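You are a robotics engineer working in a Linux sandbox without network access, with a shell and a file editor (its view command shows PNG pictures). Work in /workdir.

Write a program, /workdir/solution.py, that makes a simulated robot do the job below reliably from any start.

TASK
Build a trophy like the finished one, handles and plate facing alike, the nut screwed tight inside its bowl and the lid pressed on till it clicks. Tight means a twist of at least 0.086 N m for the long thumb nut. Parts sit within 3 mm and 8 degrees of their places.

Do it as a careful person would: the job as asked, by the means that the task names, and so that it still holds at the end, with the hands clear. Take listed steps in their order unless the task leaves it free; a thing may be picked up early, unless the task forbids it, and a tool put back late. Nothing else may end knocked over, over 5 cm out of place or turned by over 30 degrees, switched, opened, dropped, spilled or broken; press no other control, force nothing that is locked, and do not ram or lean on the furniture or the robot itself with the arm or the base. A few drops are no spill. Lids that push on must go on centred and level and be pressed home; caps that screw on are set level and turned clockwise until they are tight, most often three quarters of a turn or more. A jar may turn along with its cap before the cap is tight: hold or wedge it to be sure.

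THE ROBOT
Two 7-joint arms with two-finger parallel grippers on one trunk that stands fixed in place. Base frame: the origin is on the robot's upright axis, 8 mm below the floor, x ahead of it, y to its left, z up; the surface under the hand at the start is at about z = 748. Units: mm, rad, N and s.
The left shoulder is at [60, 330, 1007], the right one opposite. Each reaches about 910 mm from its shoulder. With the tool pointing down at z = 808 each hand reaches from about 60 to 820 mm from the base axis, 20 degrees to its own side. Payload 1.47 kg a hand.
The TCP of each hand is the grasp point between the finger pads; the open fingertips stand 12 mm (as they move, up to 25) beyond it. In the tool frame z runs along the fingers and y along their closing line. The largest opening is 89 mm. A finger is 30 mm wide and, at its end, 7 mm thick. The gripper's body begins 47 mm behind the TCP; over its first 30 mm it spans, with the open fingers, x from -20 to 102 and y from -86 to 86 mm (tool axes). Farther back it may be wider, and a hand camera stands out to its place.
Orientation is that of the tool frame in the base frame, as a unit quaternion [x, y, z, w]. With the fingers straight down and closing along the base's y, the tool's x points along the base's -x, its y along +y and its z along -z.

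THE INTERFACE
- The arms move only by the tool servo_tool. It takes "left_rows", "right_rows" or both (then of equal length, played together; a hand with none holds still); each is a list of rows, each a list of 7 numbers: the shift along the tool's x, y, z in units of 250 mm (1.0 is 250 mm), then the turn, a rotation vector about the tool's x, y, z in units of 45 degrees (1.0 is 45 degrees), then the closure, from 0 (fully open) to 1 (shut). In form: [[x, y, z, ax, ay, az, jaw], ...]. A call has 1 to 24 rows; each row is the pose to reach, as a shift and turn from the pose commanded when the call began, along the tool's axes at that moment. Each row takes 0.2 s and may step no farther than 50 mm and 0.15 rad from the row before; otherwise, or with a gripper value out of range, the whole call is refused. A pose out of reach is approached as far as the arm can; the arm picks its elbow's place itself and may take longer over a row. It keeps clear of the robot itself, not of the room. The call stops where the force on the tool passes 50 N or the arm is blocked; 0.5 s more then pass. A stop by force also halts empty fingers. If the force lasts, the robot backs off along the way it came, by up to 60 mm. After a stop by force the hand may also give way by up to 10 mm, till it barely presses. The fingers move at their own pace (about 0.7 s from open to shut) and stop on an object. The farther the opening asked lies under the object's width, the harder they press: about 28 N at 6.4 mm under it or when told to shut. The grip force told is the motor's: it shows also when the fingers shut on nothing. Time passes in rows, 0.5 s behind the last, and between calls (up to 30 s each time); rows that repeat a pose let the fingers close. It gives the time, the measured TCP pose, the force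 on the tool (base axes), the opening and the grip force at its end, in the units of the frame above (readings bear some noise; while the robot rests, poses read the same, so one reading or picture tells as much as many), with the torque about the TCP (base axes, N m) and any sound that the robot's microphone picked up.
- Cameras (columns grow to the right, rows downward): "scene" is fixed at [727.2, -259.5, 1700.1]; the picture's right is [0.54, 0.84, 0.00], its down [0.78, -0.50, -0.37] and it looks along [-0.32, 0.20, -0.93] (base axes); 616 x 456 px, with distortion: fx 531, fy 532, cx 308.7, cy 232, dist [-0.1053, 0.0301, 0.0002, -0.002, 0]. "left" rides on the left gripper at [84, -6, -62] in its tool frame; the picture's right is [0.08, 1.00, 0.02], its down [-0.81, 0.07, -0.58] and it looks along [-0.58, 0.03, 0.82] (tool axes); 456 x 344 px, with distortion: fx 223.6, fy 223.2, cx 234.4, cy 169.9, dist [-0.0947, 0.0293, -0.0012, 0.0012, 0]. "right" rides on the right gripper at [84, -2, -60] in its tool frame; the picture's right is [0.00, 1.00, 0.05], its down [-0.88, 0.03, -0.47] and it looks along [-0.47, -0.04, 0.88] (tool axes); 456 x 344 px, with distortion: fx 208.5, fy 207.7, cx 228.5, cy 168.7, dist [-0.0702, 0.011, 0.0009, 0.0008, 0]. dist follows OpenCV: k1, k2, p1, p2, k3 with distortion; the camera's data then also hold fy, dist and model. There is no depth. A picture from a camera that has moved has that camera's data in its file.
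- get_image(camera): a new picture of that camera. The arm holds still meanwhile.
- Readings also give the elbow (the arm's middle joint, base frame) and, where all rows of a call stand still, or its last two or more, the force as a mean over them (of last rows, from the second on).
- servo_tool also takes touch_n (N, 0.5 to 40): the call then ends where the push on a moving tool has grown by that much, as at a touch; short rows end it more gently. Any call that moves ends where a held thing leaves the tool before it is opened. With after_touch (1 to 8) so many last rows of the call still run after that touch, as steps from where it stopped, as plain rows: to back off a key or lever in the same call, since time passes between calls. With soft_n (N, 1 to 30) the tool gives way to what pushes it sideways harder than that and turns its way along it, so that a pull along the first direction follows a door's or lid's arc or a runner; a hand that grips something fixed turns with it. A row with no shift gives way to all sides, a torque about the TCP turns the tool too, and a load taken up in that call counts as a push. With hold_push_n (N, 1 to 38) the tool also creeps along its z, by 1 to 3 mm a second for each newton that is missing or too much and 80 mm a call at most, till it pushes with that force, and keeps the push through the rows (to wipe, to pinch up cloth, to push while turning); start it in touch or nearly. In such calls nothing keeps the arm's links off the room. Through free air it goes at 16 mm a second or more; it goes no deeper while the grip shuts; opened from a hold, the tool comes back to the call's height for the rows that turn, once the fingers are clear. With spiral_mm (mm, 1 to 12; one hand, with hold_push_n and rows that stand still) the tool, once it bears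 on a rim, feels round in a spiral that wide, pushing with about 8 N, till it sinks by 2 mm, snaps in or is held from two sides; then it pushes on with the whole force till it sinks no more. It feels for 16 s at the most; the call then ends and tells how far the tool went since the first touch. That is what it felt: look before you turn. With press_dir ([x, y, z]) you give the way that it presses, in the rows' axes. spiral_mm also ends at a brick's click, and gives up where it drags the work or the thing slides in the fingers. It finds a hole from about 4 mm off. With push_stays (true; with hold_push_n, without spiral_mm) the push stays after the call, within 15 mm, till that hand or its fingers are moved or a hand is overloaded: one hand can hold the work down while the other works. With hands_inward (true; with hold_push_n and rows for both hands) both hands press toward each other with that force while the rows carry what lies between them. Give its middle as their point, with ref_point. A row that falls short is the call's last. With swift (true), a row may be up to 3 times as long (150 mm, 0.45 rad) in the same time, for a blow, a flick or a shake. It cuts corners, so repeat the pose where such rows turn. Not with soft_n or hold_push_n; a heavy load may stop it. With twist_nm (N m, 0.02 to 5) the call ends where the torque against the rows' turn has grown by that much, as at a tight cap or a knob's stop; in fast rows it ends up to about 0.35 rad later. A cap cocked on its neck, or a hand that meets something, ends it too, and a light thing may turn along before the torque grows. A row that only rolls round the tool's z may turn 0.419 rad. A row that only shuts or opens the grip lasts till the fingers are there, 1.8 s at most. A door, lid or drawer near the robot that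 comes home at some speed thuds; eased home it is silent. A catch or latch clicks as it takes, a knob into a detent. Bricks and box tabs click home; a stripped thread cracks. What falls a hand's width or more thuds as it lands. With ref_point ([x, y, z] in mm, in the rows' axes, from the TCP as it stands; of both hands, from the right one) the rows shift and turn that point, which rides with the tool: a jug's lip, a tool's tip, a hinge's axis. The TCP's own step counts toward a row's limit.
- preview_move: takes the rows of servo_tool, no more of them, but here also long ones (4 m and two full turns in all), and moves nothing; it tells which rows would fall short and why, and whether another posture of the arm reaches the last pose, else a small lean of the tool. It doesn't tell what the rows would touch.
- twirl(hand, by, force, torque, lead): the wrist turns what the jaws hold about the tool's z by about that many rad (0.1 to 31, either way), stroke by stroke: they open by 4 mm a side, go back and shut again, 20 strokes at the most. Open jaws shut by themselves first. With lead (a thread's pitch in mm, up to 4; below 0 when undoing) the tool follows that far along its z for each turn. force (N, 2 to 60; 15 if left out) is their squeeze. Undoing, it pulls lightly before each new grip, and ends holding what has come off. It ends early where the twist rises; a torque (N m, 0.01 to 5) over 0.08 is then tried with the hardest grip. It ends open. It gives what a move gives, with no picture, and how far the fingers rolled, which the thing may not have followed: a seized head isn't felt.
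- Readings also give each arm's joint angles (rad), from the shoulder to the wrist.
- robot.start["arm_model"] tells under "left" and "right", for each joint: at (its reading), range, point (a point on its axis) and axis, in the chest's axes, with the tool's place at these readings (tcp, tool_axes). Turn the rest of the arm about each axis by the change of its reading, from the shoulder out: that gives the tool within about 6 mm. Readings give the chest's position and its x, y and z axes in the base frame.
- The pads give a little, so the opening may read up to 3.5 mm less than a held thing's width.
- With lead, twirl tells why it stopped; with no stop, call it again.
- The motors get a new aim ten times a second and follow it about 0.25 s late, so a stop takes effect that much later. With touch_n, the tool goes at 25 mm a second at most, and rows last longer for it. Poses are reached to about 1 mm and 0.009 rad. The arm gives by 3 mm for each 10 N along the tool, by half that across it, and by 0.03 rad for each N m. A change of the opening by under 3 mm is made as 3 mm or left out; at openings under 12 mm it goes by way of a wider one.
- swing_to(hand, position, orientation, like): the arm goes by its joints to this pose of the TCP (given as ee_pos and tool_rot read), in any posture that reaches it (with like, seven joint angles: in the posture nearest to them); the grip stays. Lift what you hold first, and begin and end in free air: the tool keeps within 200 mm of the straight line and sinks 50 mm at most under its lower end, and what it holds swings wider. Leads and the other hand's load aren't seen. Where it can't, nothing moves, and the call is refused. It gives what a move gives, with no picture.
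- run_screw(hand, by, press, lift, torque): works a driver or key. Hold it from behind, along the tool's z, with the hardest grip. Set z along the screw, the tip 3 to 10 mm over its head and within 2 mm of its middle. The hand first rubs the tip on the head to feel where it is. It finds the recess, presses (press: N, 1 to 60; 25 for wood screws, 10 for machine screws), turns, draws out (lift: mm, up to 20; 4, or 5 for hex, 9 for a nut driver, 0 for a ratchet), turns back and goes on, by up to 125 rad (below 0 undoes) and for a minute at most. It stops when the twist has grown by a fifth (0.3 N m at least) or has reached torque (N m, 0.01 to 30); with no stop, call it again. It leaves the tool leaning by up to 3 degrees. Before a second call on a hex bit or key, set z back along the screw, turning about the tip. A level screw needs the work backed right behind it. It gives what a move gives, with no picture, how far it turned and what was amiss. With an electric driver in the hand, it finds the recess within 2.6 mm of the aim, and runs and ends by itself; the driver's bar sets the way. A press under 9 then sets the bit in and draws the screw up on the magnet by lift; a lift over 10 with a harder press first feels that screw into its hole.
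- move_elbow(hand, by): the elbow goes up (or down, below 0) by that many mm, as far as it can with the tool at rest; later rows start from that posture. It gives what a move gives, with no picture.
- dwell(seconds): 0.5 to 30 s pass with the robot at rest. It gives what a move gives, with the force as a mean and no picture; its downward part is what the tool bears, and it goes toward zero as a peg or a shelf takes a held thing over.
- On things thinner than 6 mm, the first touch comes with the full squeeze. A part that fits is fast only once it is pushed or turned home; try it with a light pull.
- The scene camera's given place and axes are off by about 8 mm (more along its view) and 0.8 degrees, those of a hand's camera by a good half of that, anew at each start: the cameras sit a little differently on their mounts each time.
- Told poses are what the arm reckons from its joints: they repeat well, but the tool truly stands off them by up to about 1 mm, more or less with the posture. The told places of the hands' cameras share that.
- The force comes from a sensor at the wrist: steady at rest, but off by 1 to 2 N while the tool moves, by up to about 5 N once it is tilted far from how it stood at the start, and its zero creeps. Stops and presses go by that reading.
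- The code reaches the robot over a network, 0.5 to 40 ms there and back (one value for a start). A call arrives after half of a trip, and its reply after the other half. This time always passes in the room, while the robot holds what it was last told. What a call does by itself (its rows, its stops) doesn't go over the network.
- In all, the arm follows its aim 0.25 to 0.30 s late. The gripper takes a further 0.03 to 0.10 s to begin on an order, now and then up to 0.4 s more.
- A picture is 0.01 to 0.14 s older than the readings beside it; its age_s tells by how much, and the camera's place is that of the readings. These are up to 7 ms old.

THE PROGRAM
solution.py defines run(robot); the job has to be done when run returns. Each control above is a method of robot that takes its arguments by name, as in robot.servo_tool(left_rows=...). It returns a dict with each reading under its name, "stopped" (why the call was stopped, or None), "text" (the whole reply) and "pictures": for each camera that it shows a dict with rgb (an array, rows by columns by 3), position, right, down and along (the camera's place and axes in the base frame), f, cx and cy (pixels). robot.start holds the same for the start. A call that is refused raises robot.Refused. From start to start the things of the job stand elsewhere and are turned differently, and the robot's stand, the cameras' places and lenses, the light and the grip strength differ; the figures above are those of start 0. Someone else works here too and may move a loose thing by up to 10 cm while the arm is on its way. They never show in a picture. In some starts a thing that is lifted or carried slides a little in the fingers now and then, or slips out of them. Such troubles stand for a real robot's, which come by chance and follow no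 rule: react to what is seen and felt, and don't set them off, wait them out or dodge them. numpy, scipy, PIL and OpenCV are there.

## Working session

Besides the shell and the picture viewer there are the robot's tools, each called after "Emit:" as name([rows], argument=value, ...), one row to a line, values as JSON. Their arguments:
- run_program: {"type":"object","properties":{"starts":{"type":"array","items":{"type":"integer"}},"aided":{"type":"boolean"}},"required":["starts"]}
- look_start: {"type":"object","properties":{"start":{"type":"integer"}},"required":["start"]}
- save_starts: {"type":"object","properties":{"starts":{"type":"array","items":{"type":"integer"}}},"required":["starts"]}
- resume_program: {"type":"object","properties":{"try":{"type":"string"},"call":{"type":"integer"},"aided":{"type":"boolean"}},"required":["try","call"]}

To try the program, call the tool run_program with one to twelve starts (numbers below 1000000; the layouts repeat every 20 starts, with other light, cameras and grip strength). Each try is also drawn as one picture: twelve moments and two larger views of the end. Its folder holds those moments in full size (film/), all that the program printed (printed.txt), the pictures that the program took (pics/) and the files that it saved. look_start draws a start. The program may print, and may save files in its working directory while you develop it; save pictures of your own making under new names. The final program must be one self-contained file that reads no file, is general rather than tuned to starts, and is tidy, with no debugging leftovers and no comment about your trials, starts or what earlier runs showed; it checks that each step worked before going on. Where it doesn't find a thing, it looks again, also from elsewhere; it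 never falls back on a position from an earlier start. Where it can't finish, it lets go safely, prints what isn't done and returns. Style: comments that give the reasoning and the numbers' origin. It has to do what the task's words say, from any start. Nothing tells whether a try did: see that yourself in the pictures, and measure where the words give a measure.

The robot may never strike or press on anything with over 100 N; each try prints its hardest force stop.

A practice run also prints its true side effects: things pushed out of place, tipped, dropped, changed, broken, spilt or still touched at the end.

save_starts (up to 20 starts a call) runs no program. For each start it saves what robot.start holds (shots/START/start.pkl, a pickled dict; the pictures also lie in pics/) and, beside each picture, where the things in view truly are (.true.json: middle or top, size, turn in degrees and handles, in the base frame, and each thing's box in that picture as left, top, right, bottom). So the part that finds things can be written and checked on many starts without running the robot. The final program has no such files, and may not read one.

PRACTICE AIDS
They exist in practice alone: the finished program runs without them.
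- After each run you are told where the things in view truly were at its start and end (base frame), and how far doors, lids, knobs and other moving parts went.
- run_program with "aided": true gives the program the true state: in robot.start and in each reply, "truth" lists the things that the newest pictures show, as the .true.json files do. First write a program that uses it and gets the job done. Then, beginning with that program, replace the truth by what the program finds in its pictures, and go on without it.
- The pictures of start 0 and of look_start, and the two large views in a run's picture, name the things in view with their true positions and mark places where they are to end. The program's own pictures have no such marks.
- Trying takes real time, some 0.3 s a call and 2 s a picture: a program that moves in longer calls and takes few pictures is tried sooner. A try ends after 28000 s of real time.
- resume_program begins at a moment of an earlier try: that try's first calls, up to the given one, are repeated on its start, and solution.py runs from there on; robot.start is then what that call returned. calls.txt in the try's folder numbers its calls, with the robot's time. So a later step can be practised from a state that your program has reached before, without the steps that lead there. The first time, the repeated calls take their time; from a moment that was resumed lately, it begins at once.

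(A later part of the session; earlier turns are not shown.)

View /workdir/view/s.png

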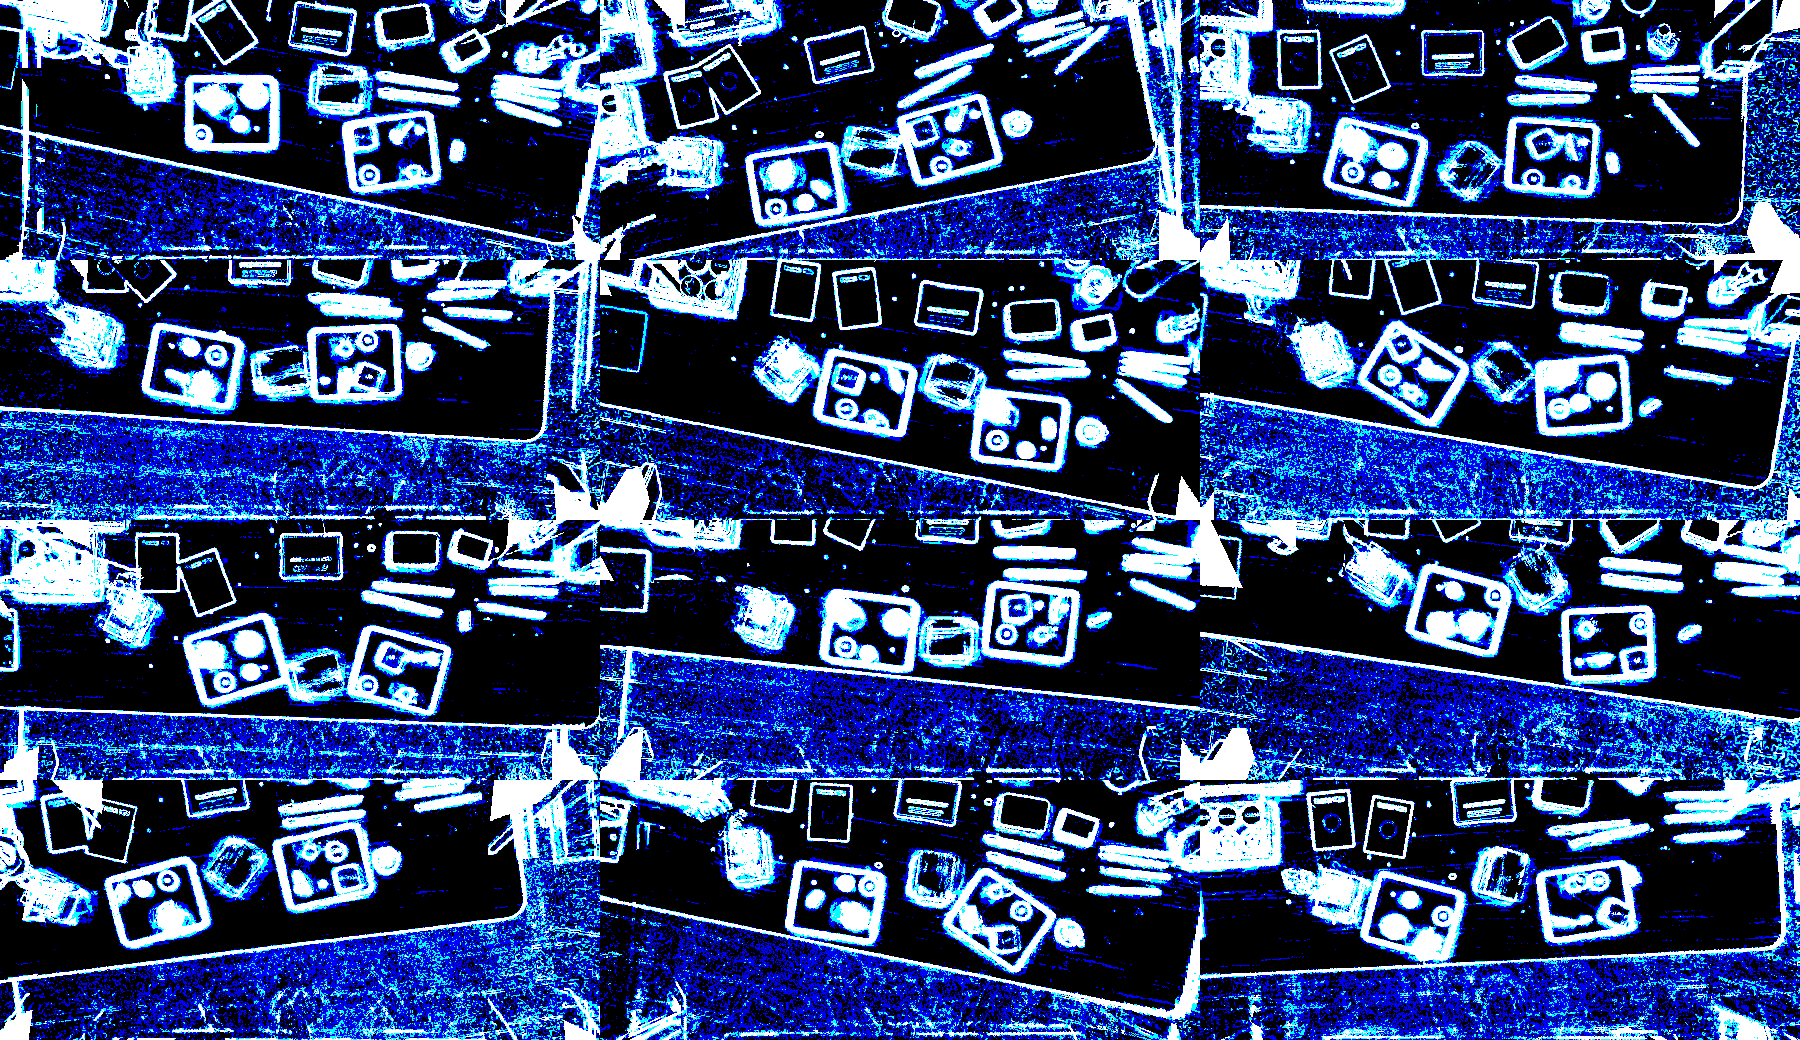

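```bash
cd /workdir && ls dev runs | head -100
```

```text
dev:
cal0.py
env.py
fingers.pkl
lib0.py
lib1.py
mont.py
ortho.py
p1_geom.py
p2_vision.py
p3_find.py
sheet.py
short.sh
t1.py
t2.py
t3.py
t4.py
true_mounts.pkl
truecal.py
x_head.py

runs:
002_start0
003_start3
004_start3
005_start0
005_start13
005_start5
005_start6
006_start13
007_start14
008_start21
008_start22
008_start24
008_start27
008_start28
008_start29
008_start30
008_start31
008_start38
008_start39
009_start14
010_start14
011_start14
012_start14
013_start14
014_start14
```

```bash
cd /workdir && cat dev/p1_geom.py
```

```text
"""Builds the trophy: plate, plinth, collar, column, collar, stem, bowl, nut, lid.

Everything is found by fitting the outlines of known shapes to the edges in the hand
cameras' pictures, because polished metal has no steady colour. Each part is looked at
again before it is gripped, in the hand, and in its place. Units: mm, rad, N.
"""
import functools
import itertools

import cv2
import numpy as np
from scipy.spatial import ConvexHull
from scipy.spatial.transform import Rotation

# ------------------------------------------------------------------------- poses

inv, norm, rad = np.linalg.inv, np.linalg.norm, np.radians
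X, Y, Z = np.eye(3)


def pose(position=(0, 0, 0), axes=np.eye(3)):
    """A pose is a 4 x 4 matrix."""
    matrix = np.eye(4)
    matrix[:3, :3], matrix[:3, 3] = axes, position
    return matrix


def turn(vector):
    return pose(axes=cv2.Rodrigues(np.asarray(vector, float))[0])


def turn_of(matrix):
    return Rotation.from_matrix(matrix[:3, :3]).as_rotvec()


def moved(matrix, points):
    return np.asarray(points) @ matrix[:3, :3].T + matrix[:3, 3]


def unit(vectors):
    return vectors / np.maximum(norm(vectors, axis=-1, keepdims=True), 1e-9)


def heading(vector):
    return np.arctan2(vector[1], vector[0])


def wrapped(angle, period=2 * np.pi):
    return (angle + period / 2) % period - period / 2


# ------------------------------------------------------------------------ shapes

class Shape:
    """A rigid body made of convex pieces, with rings (the rims of holes) drawn on it."""

    def __init__(self, pieces, rings=(), spacing=2.5, shortest_edge=0.0):
        self.pieces = [np.asarray(piece, float) for piece in pieces]
        self.rings, self.spacing, self.shortest_edge = list(rings), spacing, shortest_edge
        self.corners = np.vstack(self.pieces)
        self.middle = (self.corners.min(0) + self.corners.max(0)) / 2
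        self.radius = norm(self.corners - self.middle, axis=1).max()
        self.hulls = [ConvexHull(piece) for piece in self.pieces]
        planes = [np.unique(hull.equations.round(4), axis=0) for hull in self.hulls]
        self.planes = np.vstack(planes).astype(np.float32)
        self.first_plane = np.cumsum([0] + [len(p) for p in planes[:-1]])

    def edges(self):
        """Points on all edges: place, stretch of edge, and the two faces' normals."""
        lines = []
        for hull in self.hulls:
            normals = hull.equations[:, :3]
            for face, k in np.ndindex(hull.neighbors.shape):
                other = hull.neighbors[face, k]
                if face < other and normals[face] @ normals[other] < 0.9999:
                    ends = hull.points[np.delete(hull.simplices[face], k)]
                    lines.append((*ends, normals[face], normals[other]))
        for radius, height, facing in self.rings:
            ring = revolved([(radius, height)], 16 if radius < 10 else 32)
            lines += [(a, b, facing * Z, unit(facing * Z - 0.9 * unit((a + b) * (X + Y))))
                      for a, b in zip(ring, np.roll(ring, 1, 0))]
        samples = []
        for a, b, left, right in lines:
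            if norm(b - a) > self.shortest_edge:
                count = max(1, round(norm(b - a) / self.spacing))
                samples += [(a + (b - a) * (k + 0.5) / count, (b - a) / count, left, right)
                            for k in range(count)]
        points, _, left, right = samples = np.array(samples).transpose(1, 0, 2)
        # Where two pieces meet flush, the body goes on beyond one face: no edge shows.
        beyond = [self.distance(points + a * left + b * right) < 0
                  for a, b in ((0.3, -0.1), (-0.1, 0.3), (0.3, 0.3))]
        return samples[:, ~(beyond[0] | beyond[1]) | beyond[2]].copy()

    def outline(self, eye):
        """The creases and silhouettes that the eye sees, as points and stretches."""
        points, stretch, left, right = self.edges
        sight = eye - points
        front_left, front_right = (left * sight).sum(1) > 0, (right * sight).sum(1) > 0
        crease = (left * right).sum(1) < 0.77                  # bent by over 40 degrees
        drawn = np.flatnonzero((front_left != front_right) | (crease & front_left))
        drawn = drawn[~self.hides(points[drawn], eye)]
        # On a round surface the facets' edges zigzag; its true silhouette doesn't.
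        along = unit(np.cross((left + right)[drawn], sight[drawn]))
        smooth = along * (along * stretch[drawn]).sum(1, keepdims=True)
        return points[drawn], np.where(crease[drawn, None], stretch[drawn], smooth)

    def over_faces(self, points):
        return np.float32(points) @ self.planes[:, :3].T + self.planes[:, 3]

    def hides(self, points, eye, grown=-0.15):
        """Which points' lines of sight pass through the body."""
        start = self.over_faces(points) - np.float32(grown)
        fall = start - (self.over_faces(eye) - np.float32(grown))
        crossing = start / np.where(fall == 0, np.float32(-1e-6), fall)
        enters = np.maximum.reduceat(np.where(fall > 0, crossing, 0), self.first_plane, 1)
        leaves = np.minimum.reduceat(np.where(fall > 0, 1, crossing), self.first_plane, 1)
        return (enters < leaves).any(1)

    def distance(self, points):
        """How far points lie outside the body; an underestimate beyond its corners."""
        return np.maximum.reduceat(self.over_faces(points), self.first_plane, 1).min(1)


def box(xs, ys, zs):
    return np.array(list(itertools.product(xs, ys, zs)), float)


def revolved(profile, facets=32):
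    """The corners of a profile of (radius, height) pairs turned about z."""
    angles = np.arange(facets) * 2 * np.pi / facets
    return np.array([(r * np.cos(a), r * np.sin(a), z) for r, z in profile for a in angles])


def slab(outline, thickness):
    """The corners of an outline of (x, z) pairs given a thickness along y."""
    return np.array([(x, y, z) for x, z in outline for y in (-thickness / 2, thickness / 2)])


def mirrored(pieces, axis=X):
    return pieces + [piece * (1 - 2 * axis) for piece in pieces]


def star(outer, inner, height, thickness):
    def corner(k):
        radius = inner if k % 2 else outer
        return radius * np.sin(k * np.pi / 5), height + radius * np.cos(k * np.pi / 5)
    return [slab([corner(k - 1), corner(k), corner(k + 1), (0, height)], thickness)
            for k in range(0, 10, 2)]


# Sizes are measured in rectified close-ups. A part's origin is the middle of its foot.
TRAY_FLOOR = 4.0
BASE_TOP = 30.0
ROD = np.array([0.0, 14.0, 0.0])        # the rod's axis on the base
ROD_TOP = 148.7
SLOT = np.array([0.0, -43.0, BASE_TOP])  # where the plate stands, its lettering toward -y
POST_HEIGHT = 16.0
HOLE = 3.8

POST = [box(xs, SLOT[1] + np.array(ys), (BASE_TOP, BASE_TOP + POST_HEIGHT))
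        for xs, ys in (((26, 36), (-4.8, 4.8)),)]
HANDLE = [slab(outline, 3.2) for outline in (
    [(26, 12), (25, 15), (42, 18), (41, 21)], [(42, 18), (41, 21), (44.6, 21), (44.6, 32), (41, 32)],
    [(44.6, 32), (41, 32), (41, 35), (29, 33), (29, 30)])]
TRAY_CORNER = np.array([(x, y, z) for z in (1, 13.5) for x, y in (
    (100.2, 73), (103.2, 73), (101, 81), (93, 83.2), (93, 80.2))])
SHAPES = {
    "tray": Shape(mirrored([box((100.2, 103.2), (-73, 73), (1, 13.5))])
                  + mirrored([box((-93, 93), (80.2, 83.2), (1, 13.5))] + mirrored([TRAY_CORNER]), Y),
                  spacing=8, shortest_edge=50),
    "base": Shape([box((-45, 45), (-55, 55), (0, BASE_TOP)),
                   ROD + revolved([(2.6, BASE_TOP), (2.6, 132)], 12),
                   ROD + revolved([(3, 132), (3, ROD_TOP)], 12)] + mirrored(POST), spacing=3.5),
    "plate": Shape([box((-31, 31), (-1.5, 1.5), (0, 32))]),
    "plinth": Shape([box((-27, 27), (-27, 27), (0, 14))], [(HOLE, 14, 1), (HOLE, 0, -1)]),
    "collar": Shape([revolved([(19.5, 0), (20, 4), (19.2, 8)])], [(HOLE, 8, 1), (HOLE, 0, -1)]),
    "column": Shape([revolved([(15, 0), (15, 42)])], [(HOLE, 42, 1), (HOLE, 0, -1)]),
    "stem": Shape([revolved([(16.7, 0), (16.2, 2), (7, 9.5)]),
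                   revolved([(6.5, 9), (10.3, 14.5), (7.5, 19)], 16),
                   revolved([(7.5, 18.5), (12.1, 24)])], [(HOLE, 24, 1), (HOLE, 0, -1)]),
    "bowl": Shape([revolved([(11, 0), (17, 5), (23, 12), (27, 21), (29, 36)])]
                  + mirrored(HANDLE), [(26.5, 36, 1), (HOLE, 0, -1)]),
    "nut": Shape([revolved([(8, 0), (8, 40)], 20)], spacing=2),
    "lid": Shape([revolved([(25.5, 0), (25.5, 5)]),
                  revolved([(28.7, 5), (25.5, 12), (18.5, 20), (7, 28)])] + star(17.5, 8, 43.5, 7)),
}

# The finished trophy from the bottom up, with the height of each part's foot. The nut
# bears on the bowl's 11 mm floor, and the lid's 5 mm spigot goes down inside the bowl.
STACK = [("plinth", 30), ("collar", 44), ("column", 52), ("collar", 94), ("stem", 102),
         ("bowl", 126), ("nut", 137), ("lid", 156.5)]
PLACES = [("plate", pose(SLOT))] + [(name, pose(ROD + height * Z)) for name, height in STACK]
SHAPES["finished trophy"] = Shape(
    SHAPES["base"].pieces[:1] + mirrored(POST)
    + [moved(place, piece) for name, place in PLACES if name != "nut"
       for piece in SHAPES[name].pieces], spacing=4)

# The turn about its own z after which a thing has the same outline; the rest are round.
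PERIOD = {"base": 2 * np.pi, "finished trophy": 2 * np.pi, "tray": np.pi, "plate": np.pi,
          "bowl": np.pi, "lid": np.pi, "plinth": np.pi / 2}
# How things lie when they don't stand upright, as turns in degrees.
FALLEN = {"nut": [90 * Y], "column": [90 * Y], "stem": [101 * Y, 180 * Y], "plate": [90 * X],
          "plinth": [90 * X], "bowl": [180 * X, 75 * X], "lid": [120 * X, 120 * Y]}


def resting_poses(name, fallen):
    """The ways that a thing can rest at the origin, with their ends about 4 mm apart."""
    poses = []
    for lean in [0 * X] + (FALLEN.get(name, []) if fallen else []):
        shape, leaning = SHAPES[name], turn(rad(lean))
        leaning = leaning @ pose(-shape.middle)
        corners = moved(leaning, shape.corners)
        period = 2 * np.pi if lean.any() else PERIOD.get(name, 0)
        count = 1 + int(period * norm(corners[:, :2], axis=1).max() / 4)
        poses += [pose(-corners[:, 2].min() * Z) @ turn(k * period / count * Z) @ leaning
                  for k in range(count)]
    return poses


OPEN = 89.0
PALM = box((-25, 25), (-45, 45), (-77, -47))


def fingertip(width):
    """How far the tips stand beyond the TCP: they swing on 55 mm links, 12 mm when open."""
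    return np.sqrt(55 ** 2 - (width / 2 - 9) ** 2) - 30.0


def finger_pieces(width):
    """Both fingers from the tips back, and the links that they swing on."""
    y, z = width / 2, fingertip(width)
    return mirrored([
        box((-15, 15), (y, y + 7), (z - 24, z)),
        box((-15, 15), (y, y + 11), (z - 40, z - 24)),
        np.vstack([box((-14, 14), (y + 3, y + 18), (z - 38,)),
                   box((-14, 14), (y + 3, y + 38), (z - 58, z - 68))]),
        np.vstack([box((-18, 18), (y + 3, y + 38), (z - 60,)), box((-18, 18), (12, 46), (-91,))]),
    ], Y)


class OpenFingers:
    """The silhouette of the open fingers as the hand's own camera sees it."""

    @staticmethod
    def outline(_eye):
        corners = OPEN / 2 * Y + [(-15, 0.4, -24), (-15, 0.4, 11), (11, 0.4, 11), (14, 2.5, 11),
                                  (14, 8.2, 11), (14, 8.2, -4), (14, 9.2, -6), (14, 9.2, -28)]
        ends = np.array(mirrored([np.vstack([
            np.linspace(a, b, round(norm(b - a)), endpoint=False)
            for a, b in zip(corners, corners[1:])])], Y))
        return np.vstack(ends[:, 1:] + ends[:, :-1]) / 2, np.vstack(np.diff(ends, axis=1))


class Thing:
    """A shape at a pose in the base frame; support tells how well the pictures agree."""

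    def __init__(self, name, at):
        self.name, self.shape, self.pose, self.support = name, SHAPES[name], at, 0.0

    @property
    def middle(self):
        return moved(self.pose, self.shape.middle)

    @property
    def corners(self):
        return moved(self.pose, self.shape.corners)

    def distance(self, points):
        return self.shape.distance(moved(inv(self.pose), points))
```

```bash
cd /workdir && cat dev/p2_vision.py dev/p3_find.py
```

```text
# ---------------------------------------------------------------------- pictures

class View:
    """One picture. A hand's camera sits at the tool's pose times the arm's mount."""

    def __init__(self, picture, arm, width):
        self.arm, self.width = arm, width
        self.tool = told_pose(picture) @ inv(arm.told_mount)
        # cx and cy count from the picture's corner, OpenCV from the first pixel's middle.
        lens = np.array([[picture["f"], 0, picture["cx"] - 0.5],
                         [0, picture.get("fy", picture["f"]), picture["cy"] - 0.5], [0, 0, 1]])
        # Undoing the distortion spreads the picture, so it gets a margin of 20 pixels.
        self.lens = lens + np.outer((20, 20, 0), Z)
        rows, columns = picture["rgb"].shape[:2]
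        u, v = cv2.initUndistortRectifyMap(lens, np.array(picture.get("dist", [0.0] * 5)), None,
                                           self.lens, (columns + 40, rows + 40), cv2.CV_32F)
        self.rgb = cv2.remap(picture["rgb"], u, v, cv2.INTER_CUBIC, None, cv2.BORDER_REPLICATE)
        # Slopes of the logarithm don't depend on exposure; the offset tames dark grain.
        level = np.log(self.rgb.astype(np.float32) + np.float32(0.3 * self.rgb.mean()))
        level = cv2.GaussianBlur(level, (0, 0), 0.6)
        self.slopes = [cv2.Sobel(level, -1, dx, 1 - dx, scale=1 / 8) for dx in (1, 0)]
        self.framed = (u > 2) & (u < columns - 3) & (v > 2) & (v < rows - 3)
        self.framed[[0, -1]] = self.framed[:, [0, -1]] = False
        hand = finger_pieces(width) + [PALM]
        self.open = self.framed & ~self.silhouette(hand, self.tool, 3)     # shows the room

    @property
    def camera(self):
        return self.tool @ self.arm.mount

    @property
    def matrix(self):
        return self.lens @ inv(self.camera)[:3]

    def project(self, points):
        rays = moved(self.matrix, points)
        return rays[..., :2] / np.maximum(rays[..., 2:], 1.0)

    def silhouette(self, pieces, at, grown=0):
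        mask = np.zeros(self.rgb.shape[:2], np.uint8)
        for piece in pieces:
            pixels = np.clip(self.project(moved(at, piece)), -3000, 3000)
            cv2.fillConvexPoly(mask, cv2.convexHull(np.int32(pixels * 8 + 0.5)), 1, shift=3)
        kernel = cv2.getStructuringElement(cv2.MORPH_ELLIPSE, (2 * abs(grown) + 1,) * 2)
        return (cv2.dilate if grown > 0 else cv2.erode)(mask, kernel) > 0

    def outline(self, shape, at, others=(), mask=None):
        """What shows of a shape's outline: its points, their pixels, the normals in the
        picture, the pixels along those per mm of shift, and each stretch's length."""
        eye = self.camera[:3, 3]
        points, stretch = shape.outline(moved(inv(at), eye))
        points, stretch = moved(at, points), stretch @ at[:3, :3].T
        across = unit(np.cross(stretch, points - eye))
        pixels, ahead, aside = self.project(np.array([points, points + stretch, points + across]))
        normals = unit((ahead - pixels)[:, ::-1] * (1, -1))
        gain = across * ((aside - pixels) * normals).sum(1, keepdims=True)
        lengths = norm(ahead - pixels, axis=1)
        seen = lookup(self.open if mask is None else mask, pixels) & (lengths > 0.2)
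        for other in others:
            if seen.any() and self.may_hide(other, points[seen]):
                back = inv(other.pose)
                seen[seen] = ~other.shape.hides(moved(back, points[seen]), moved(back, eye))
        return points[seen], pixels[seen], normals[seen], gain[seen], lengths[seen]

    def may_hide(self, thing, points):
        eye = self.camera[:3, 3]
        passing = norm(np.cross(unit(points - eye), thing.middle - eye), axis=1)
        return passing.min() < thing.shape.radius

    def nearest_edges(self, pixels, normals, reach):
        """Along each normal: the offset of the likeliest edge, and its clarity (0 to 1)."""
        steps = np.arange(-reach - 0.5, reach + 0.6, 0.5)
        lines = np.float32(pixels[:, None] + steps[:, None] * normals[:, None])
        dx, dy = (cv2.remap(slope, lines, None, cv2.INTER_CUBIC) for slope in self.slopes)
        nx, ny = normals.T[:, :, None, None]
        across, along = norm(dx * nx + dy * ny, axis=2), norm(dx * ny - dy * nx, axis=2)
        before, here, after = across[:, :-2], across[:, 1:-1], across[:, 2:]
        clear = clarity(here, along[:, 1:-1]) * (here >= before) * (here > after)
        merit = clear * here ** 0.3 * np.exp(-(steps[1:-1] / reach) ** 2 * 1.5)
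        best = np.arange(len(pixels)), merit.argmax(1)
        bend = np.minimum((before + after - 2 * here)[best], -1e-6)
        between = np.clip((before - after)[best] / (4 * bend), -0.25, 0.25)
        return steps[1:-1][best[1]] + between, clear[best]

    def edge_maps(self):
        """For 8 directions of the normal: the clarity of edges nearby, from 0 to 100."""
        maps = []
        for angle in np.arange(8) * np.pi / 8:
            across, along = (norm(self.slopes[0] * np.float32(np.cos(a))
                                  + self.slopes[1] * np.float32(np.sin(a)), axis=2)
                             for a in (angle, angle + np.pi / 2))
            maps.append(cv2.GaussianBlur(100 * clarity(across, along), (0, 0), 0.7))
        return np.uint8(maps)

    def scan(self, shape, at, shifts, mask=None):
        """For each shift of a shape: the lengths of outline on an edge and in view."""
        mask = self.open if mask is None else mask
        points, _, normals, _, lengths = self.outline(shape, at, mask=np.ones((1, 1), bool))
        ends = np.cumsum(lengths)
        picked = np.searchsorted(ends, (np.arange(48) + 0.5) / 48 * ends[-1])
        directions = np.rint(heading(normals[picked].T) * 8 / np.pi).astype(np.int32) % 8
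        rays = (np.float32(moved(self.matrix, points[picked]).T)[:, :, None]
                + np.float32(self.matrix[:, :3] @ shifts.T)[:, None])
        rows, columns = mask.shape
        u, v = (np.int32(np.clip(ray / np.maximum(rays[2], 1) + 0.5, 0, size - 1))
                for ray, size in zip(rays, (columns, rows)))
        pixels = v * columns + u
        seen = mask.take(pixels)
        clear = self.edge_maps.take(pixels + directions[:, None] * mask.size) * seen
        return np.array([clear.mean(0) / 100, seen.mean(0)]) * ends[-1]


def told_pose(picture):
    axes = np.array([picture["right"], picture["down"], picture["along"]]).T
    return pose(picture["position"], Rotation.from_matrix(axes).as_matrix())


def lookup(image, pixels):
    """The image at the pixels, or at its border for those beyond it."""
    limit = image.shape[1] - 1, image.shape[0] - 1
    index = np.clip(pixels + 0.5, 0, limit).astype(int)
    return image[index[..., 1], index[..., 0]]


def clarity(across, along):
    """0 for grain and for edges over 27 degrees off the expected way, up to 1 for clear ones."""
    strength = np.maximum(across - 2 * along, 0) ** 2
    return strength / (strength + 0.02 ** 2)


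# How far a fit may expect a pose to be off: shifts (mm), then turns (rad), in base axes.
RESTING = (20, 20, 0.01, 1e-4, 1e-4, 0.5)
UPRIGHT = (20, 20, 5, 1e-4, 1e-4, 0.5)
FREE = (20, 20, 5, 0.2, 0.2, 0.5)


def evidence(view, shape, at, reach, others=(), mask=None):
    """Weighted equations for the shift of a shape's outline points, and the lengths of
    outline (pixels) that lie on an edge and that show at all."""
    points, pixels, normals, gain, lengths = view.outline(shape, at, others, mask)
    if len(points) < 5:
        return np.zeros((0, 3)), np.zeros((0, 3)), np.zeros(0), np.zeros(2)
    offsets, clear = view.nearest_edges(pixels, normals, reach)
    weights = np.sqrt(lengths * clear / (1 + (offsets / (0.3 * reach)) ** 2))
    matched = lengths * clear / (1 + (offsets / 1.2) ** 4)
    return points, gain * weights[:, None], offsets * weights, np.array([matched.sum(), lengths.sum()])


def twist_terms(points, gain, frame):
    """The equations' terms for a shift and a turn along the axes of a frame."""
    return np.hstack([gain @ frame[:3, :3], np.cross(points - frame[:3, 3], gain) @ frame[:3, :3]])


def nudged(at, frame, step):
    return frame @ pose(step[:3]) @ turn(step[3:]) @ inv(frame) @ at


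def fit(thing, views, give=RESTING, reaches=(4, 3, 2, 2), others=(), axes=np.eye(3)):
    """Moves a thing until its outline lies on the pictures' edges; returns it."""
    stiffness, total = 1 / np.square(give), np.zeros(6)
    for reach in reaches:
        frame = pose(thing.middle, axes)
        points, gain, offsets, lengths = zip(*(
            evidence(view, thing.shape, thing.pose, reach, others) for view in views))
        terms = twist_terms(np.vstack(points), np.vstack(gain), frame)
        step = np.linalg.solve(terms.T @ terms + np.diag(stiffness),
                               terms.T @ np.concatenate(offsets) - stiffness * total)
        thing.pose, total = nudged(thing.pose, frame, step), total + step
        matched, shown = np.sum(lengths, 0)
        thing.support = matched / (shown + 10)       # a few pixels alone prove nothing
    return thing


def seeing(views, point, count):
    """The nearest views that show a point."""
    showing = [view for view in views if lookup(view.open, view.project(point))]
    return sorted(showing, key=lambda view: norm(view.camera[:3, 3] - point))[:count]


def colours(view, points):
    """The logarithm of the colour at points, relative to the table's wood; NaN if hidden."""
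    pixels = view.project(points)
    colour = np.log(lookup(view.rgb, pixels) + 8.0) - view.arm.wood
    return np.where(lookup(view.open, pixels)[..., None], colour, np.nan)


def typical(samples):
    """The median of what isn't NaN; NaN where nothing was seen."""
    return np.ma.median(np.ma.masked_invalid(samples), 0).filled(np.nan)


# The least and the most blueness (blue over green) and lightness, as colours() counts
# them, with room to spare for glare. What isn't listed is of brass.
TINTS = {"base": ((-0.15, -0.3), (0.6, 1.5)), "plinth": ((-0.15, -3), (0.7, 0.1)),
         "column": ((0.4, -2), (2.5, 0.5)), "nut": ((-0.1, -0.8), (0.7, 1.5)),
         "tray": ((-3, -3), (3, 3)), "finished trophy": ((-3, -3), (3, 3))}
BRASS = ((-3, -3), (0.0, 1.5))


def likeness(thing, views):
    """The support of the outline, lessened where the colour inside it is wrong."""
    inside = (thing.corners + thing.middle) / 2
    _, green, blue = np.nan_to_num(typical(np.vstack([colours(view, inside) for view in views])))
    tint = np.array([blue - green, green])
    return thing.support / (1 + 4 * norm(tint - np.clip(tint, *TINTS.get(thing.name, BRASS))))


def search(name, views, spots, rests, others=(), give=RESTING, count=5):
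    """The likeliest poses of a thing that rests on one of the spots, the best first."""
    shape = SHAPES[name]
    # Edges that belong to things already found can't speak for another.
    masks = {view: view.open & ~view.silhouette(
        [moved(other.pose, piece) for other in others for piece in other.shape.pieces], pose(), 1)
        for view in views}
    scores, ways = np.zeros(len(spots)), np.zeros(len(spots), int)
    tiles = (spots - spots.min(0, initial=1e4))[:, :2] // 160 @ (1000, 1)
    for tile in np.unique(tiles):                 # an outline hardly changes within a tile
        members = np.flatnonzero(tiles == tile)
        centre = spots[members].mean(0)
        nearest = seeing(views, centre, 5)
        for way, rest in enumerate(rests if nearest else ()):
            matched, shown = sum(view.scan(shape, pose(centre) @ rest, spots[members] - centre,
                                           masks[view]) for view in nearest)
            score = matched / (shown + 0.2 * shown.max() + 20)
            better = score > scores[members]
            scores[members[better]], ways[members[better]] = score[better], way
    found = []
    while len(found) < count and scores.any():
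        best = scores.argmax()
        scores[norm((spots - spots[best])[:, :2], axis=1) < 0.5 * shape.radius] = 0
        thing = Thing(name, pose(spots[best]) @ rests[ways[best]])
        nearest = seeing(views, spots[best], 8)
        if nearest:
            thing.support = likeness(fit(thing, nearest, give, others=others), nearest)
            found.append(thing)
    return sorted(found, key=lambda thing: -thing.support)


# --------------------------------------------------------------------- the bench

def grid(step, height):
    """Points all over the part of the table that the arms can reach."""
    return np.stack(np.broadcast_arrays(np.arange(200, 850, step)[:, None],
                                        np.arange(-750, 750, step), height), -1).astype(float)


def aim_camera(view):
    """Corrects a camera's told place roughly, by where it sees its own open fingers."""
    steps = np.arange(-16.0, 17)
    shifts = box(steps, steps, 2 * steps)          # the error is largest along the view
    matched, shown = view.scan(OpenFingers, view.tool, shifts @ view.camera[:3, :3].T, view.framed)
    view.arm.mount = view.arm.mount @ pose(-shifts[(matched / (shown + 100)).argmax()])


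def calibrate(fingers, views, things):
    """Fits both cameras' mounts, the things' places and their common height all at once:
    the fingers fix where a camera sits, and views from all sides fix where it looks.
    Returns by how much the things, and so the table, rose."""
    arms = [view.arm for view in fingers]
    give = np.array(([5] * 3 + [0.006] * 3) * 2 + [10] + [10, 10, 0.2] * len(things))
    total = np.zeros(len(give))
    for reach in (6, 4, 3, 2, 2):
        normal, pull = np.diag(give ** -2), -total * give ** -2
        sights = [(view, None) for view in fingers] + [
            (view, k) for k, thing in enumerate(things) for view in seeing(views, thing.middle, 12)]
        for view, k in sights:
            columns = [6 * arms.index(view.arm) + axis for axis in range(6)]
            if k is None:
                points, gain, offsets, _ = evidence(view, OpenFingers, view.tool, reach, (), view.framed)
                terms, weight = -twist_terms(points, gain, view.camera), FINGER_WEIGHT
            else:
                points, gain, offsets, _ = evidence(view, things[k].shape, things[k].pose, reach)
                own = twist_terms(points, gain, pose(things[k].middle))[:, (2, 0, 1, 5)]
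                terms, weight = np.hstack([-twist_terms(points, gain, view.camera), own]), 1
                columns += [12, 13 + 3 * k, 14 + 3 * k, 15 + 3 * k]
            normal[np.ix_(columns, columns)] += weight * terms.T @ terms
            pull[columns] += weight * terms.T @ offsets
        step = np.linalg.solve(normal, pull)
        total += step
        for arm, change in zip(arms, step[:12].reshape(2, 6)):
            arm.mount = nudged(arm.mount, arm.mount, change)
        for thing, (x, y, yaw) in zip(things, step[13:].reshape(-1, 3)):
            thing.pose = nudged(thing.pose, pose(thing.middle), (x, y, step[12], 0, 0, yaw))
    return total[12]


FINGER_WEIGHT = 10
```

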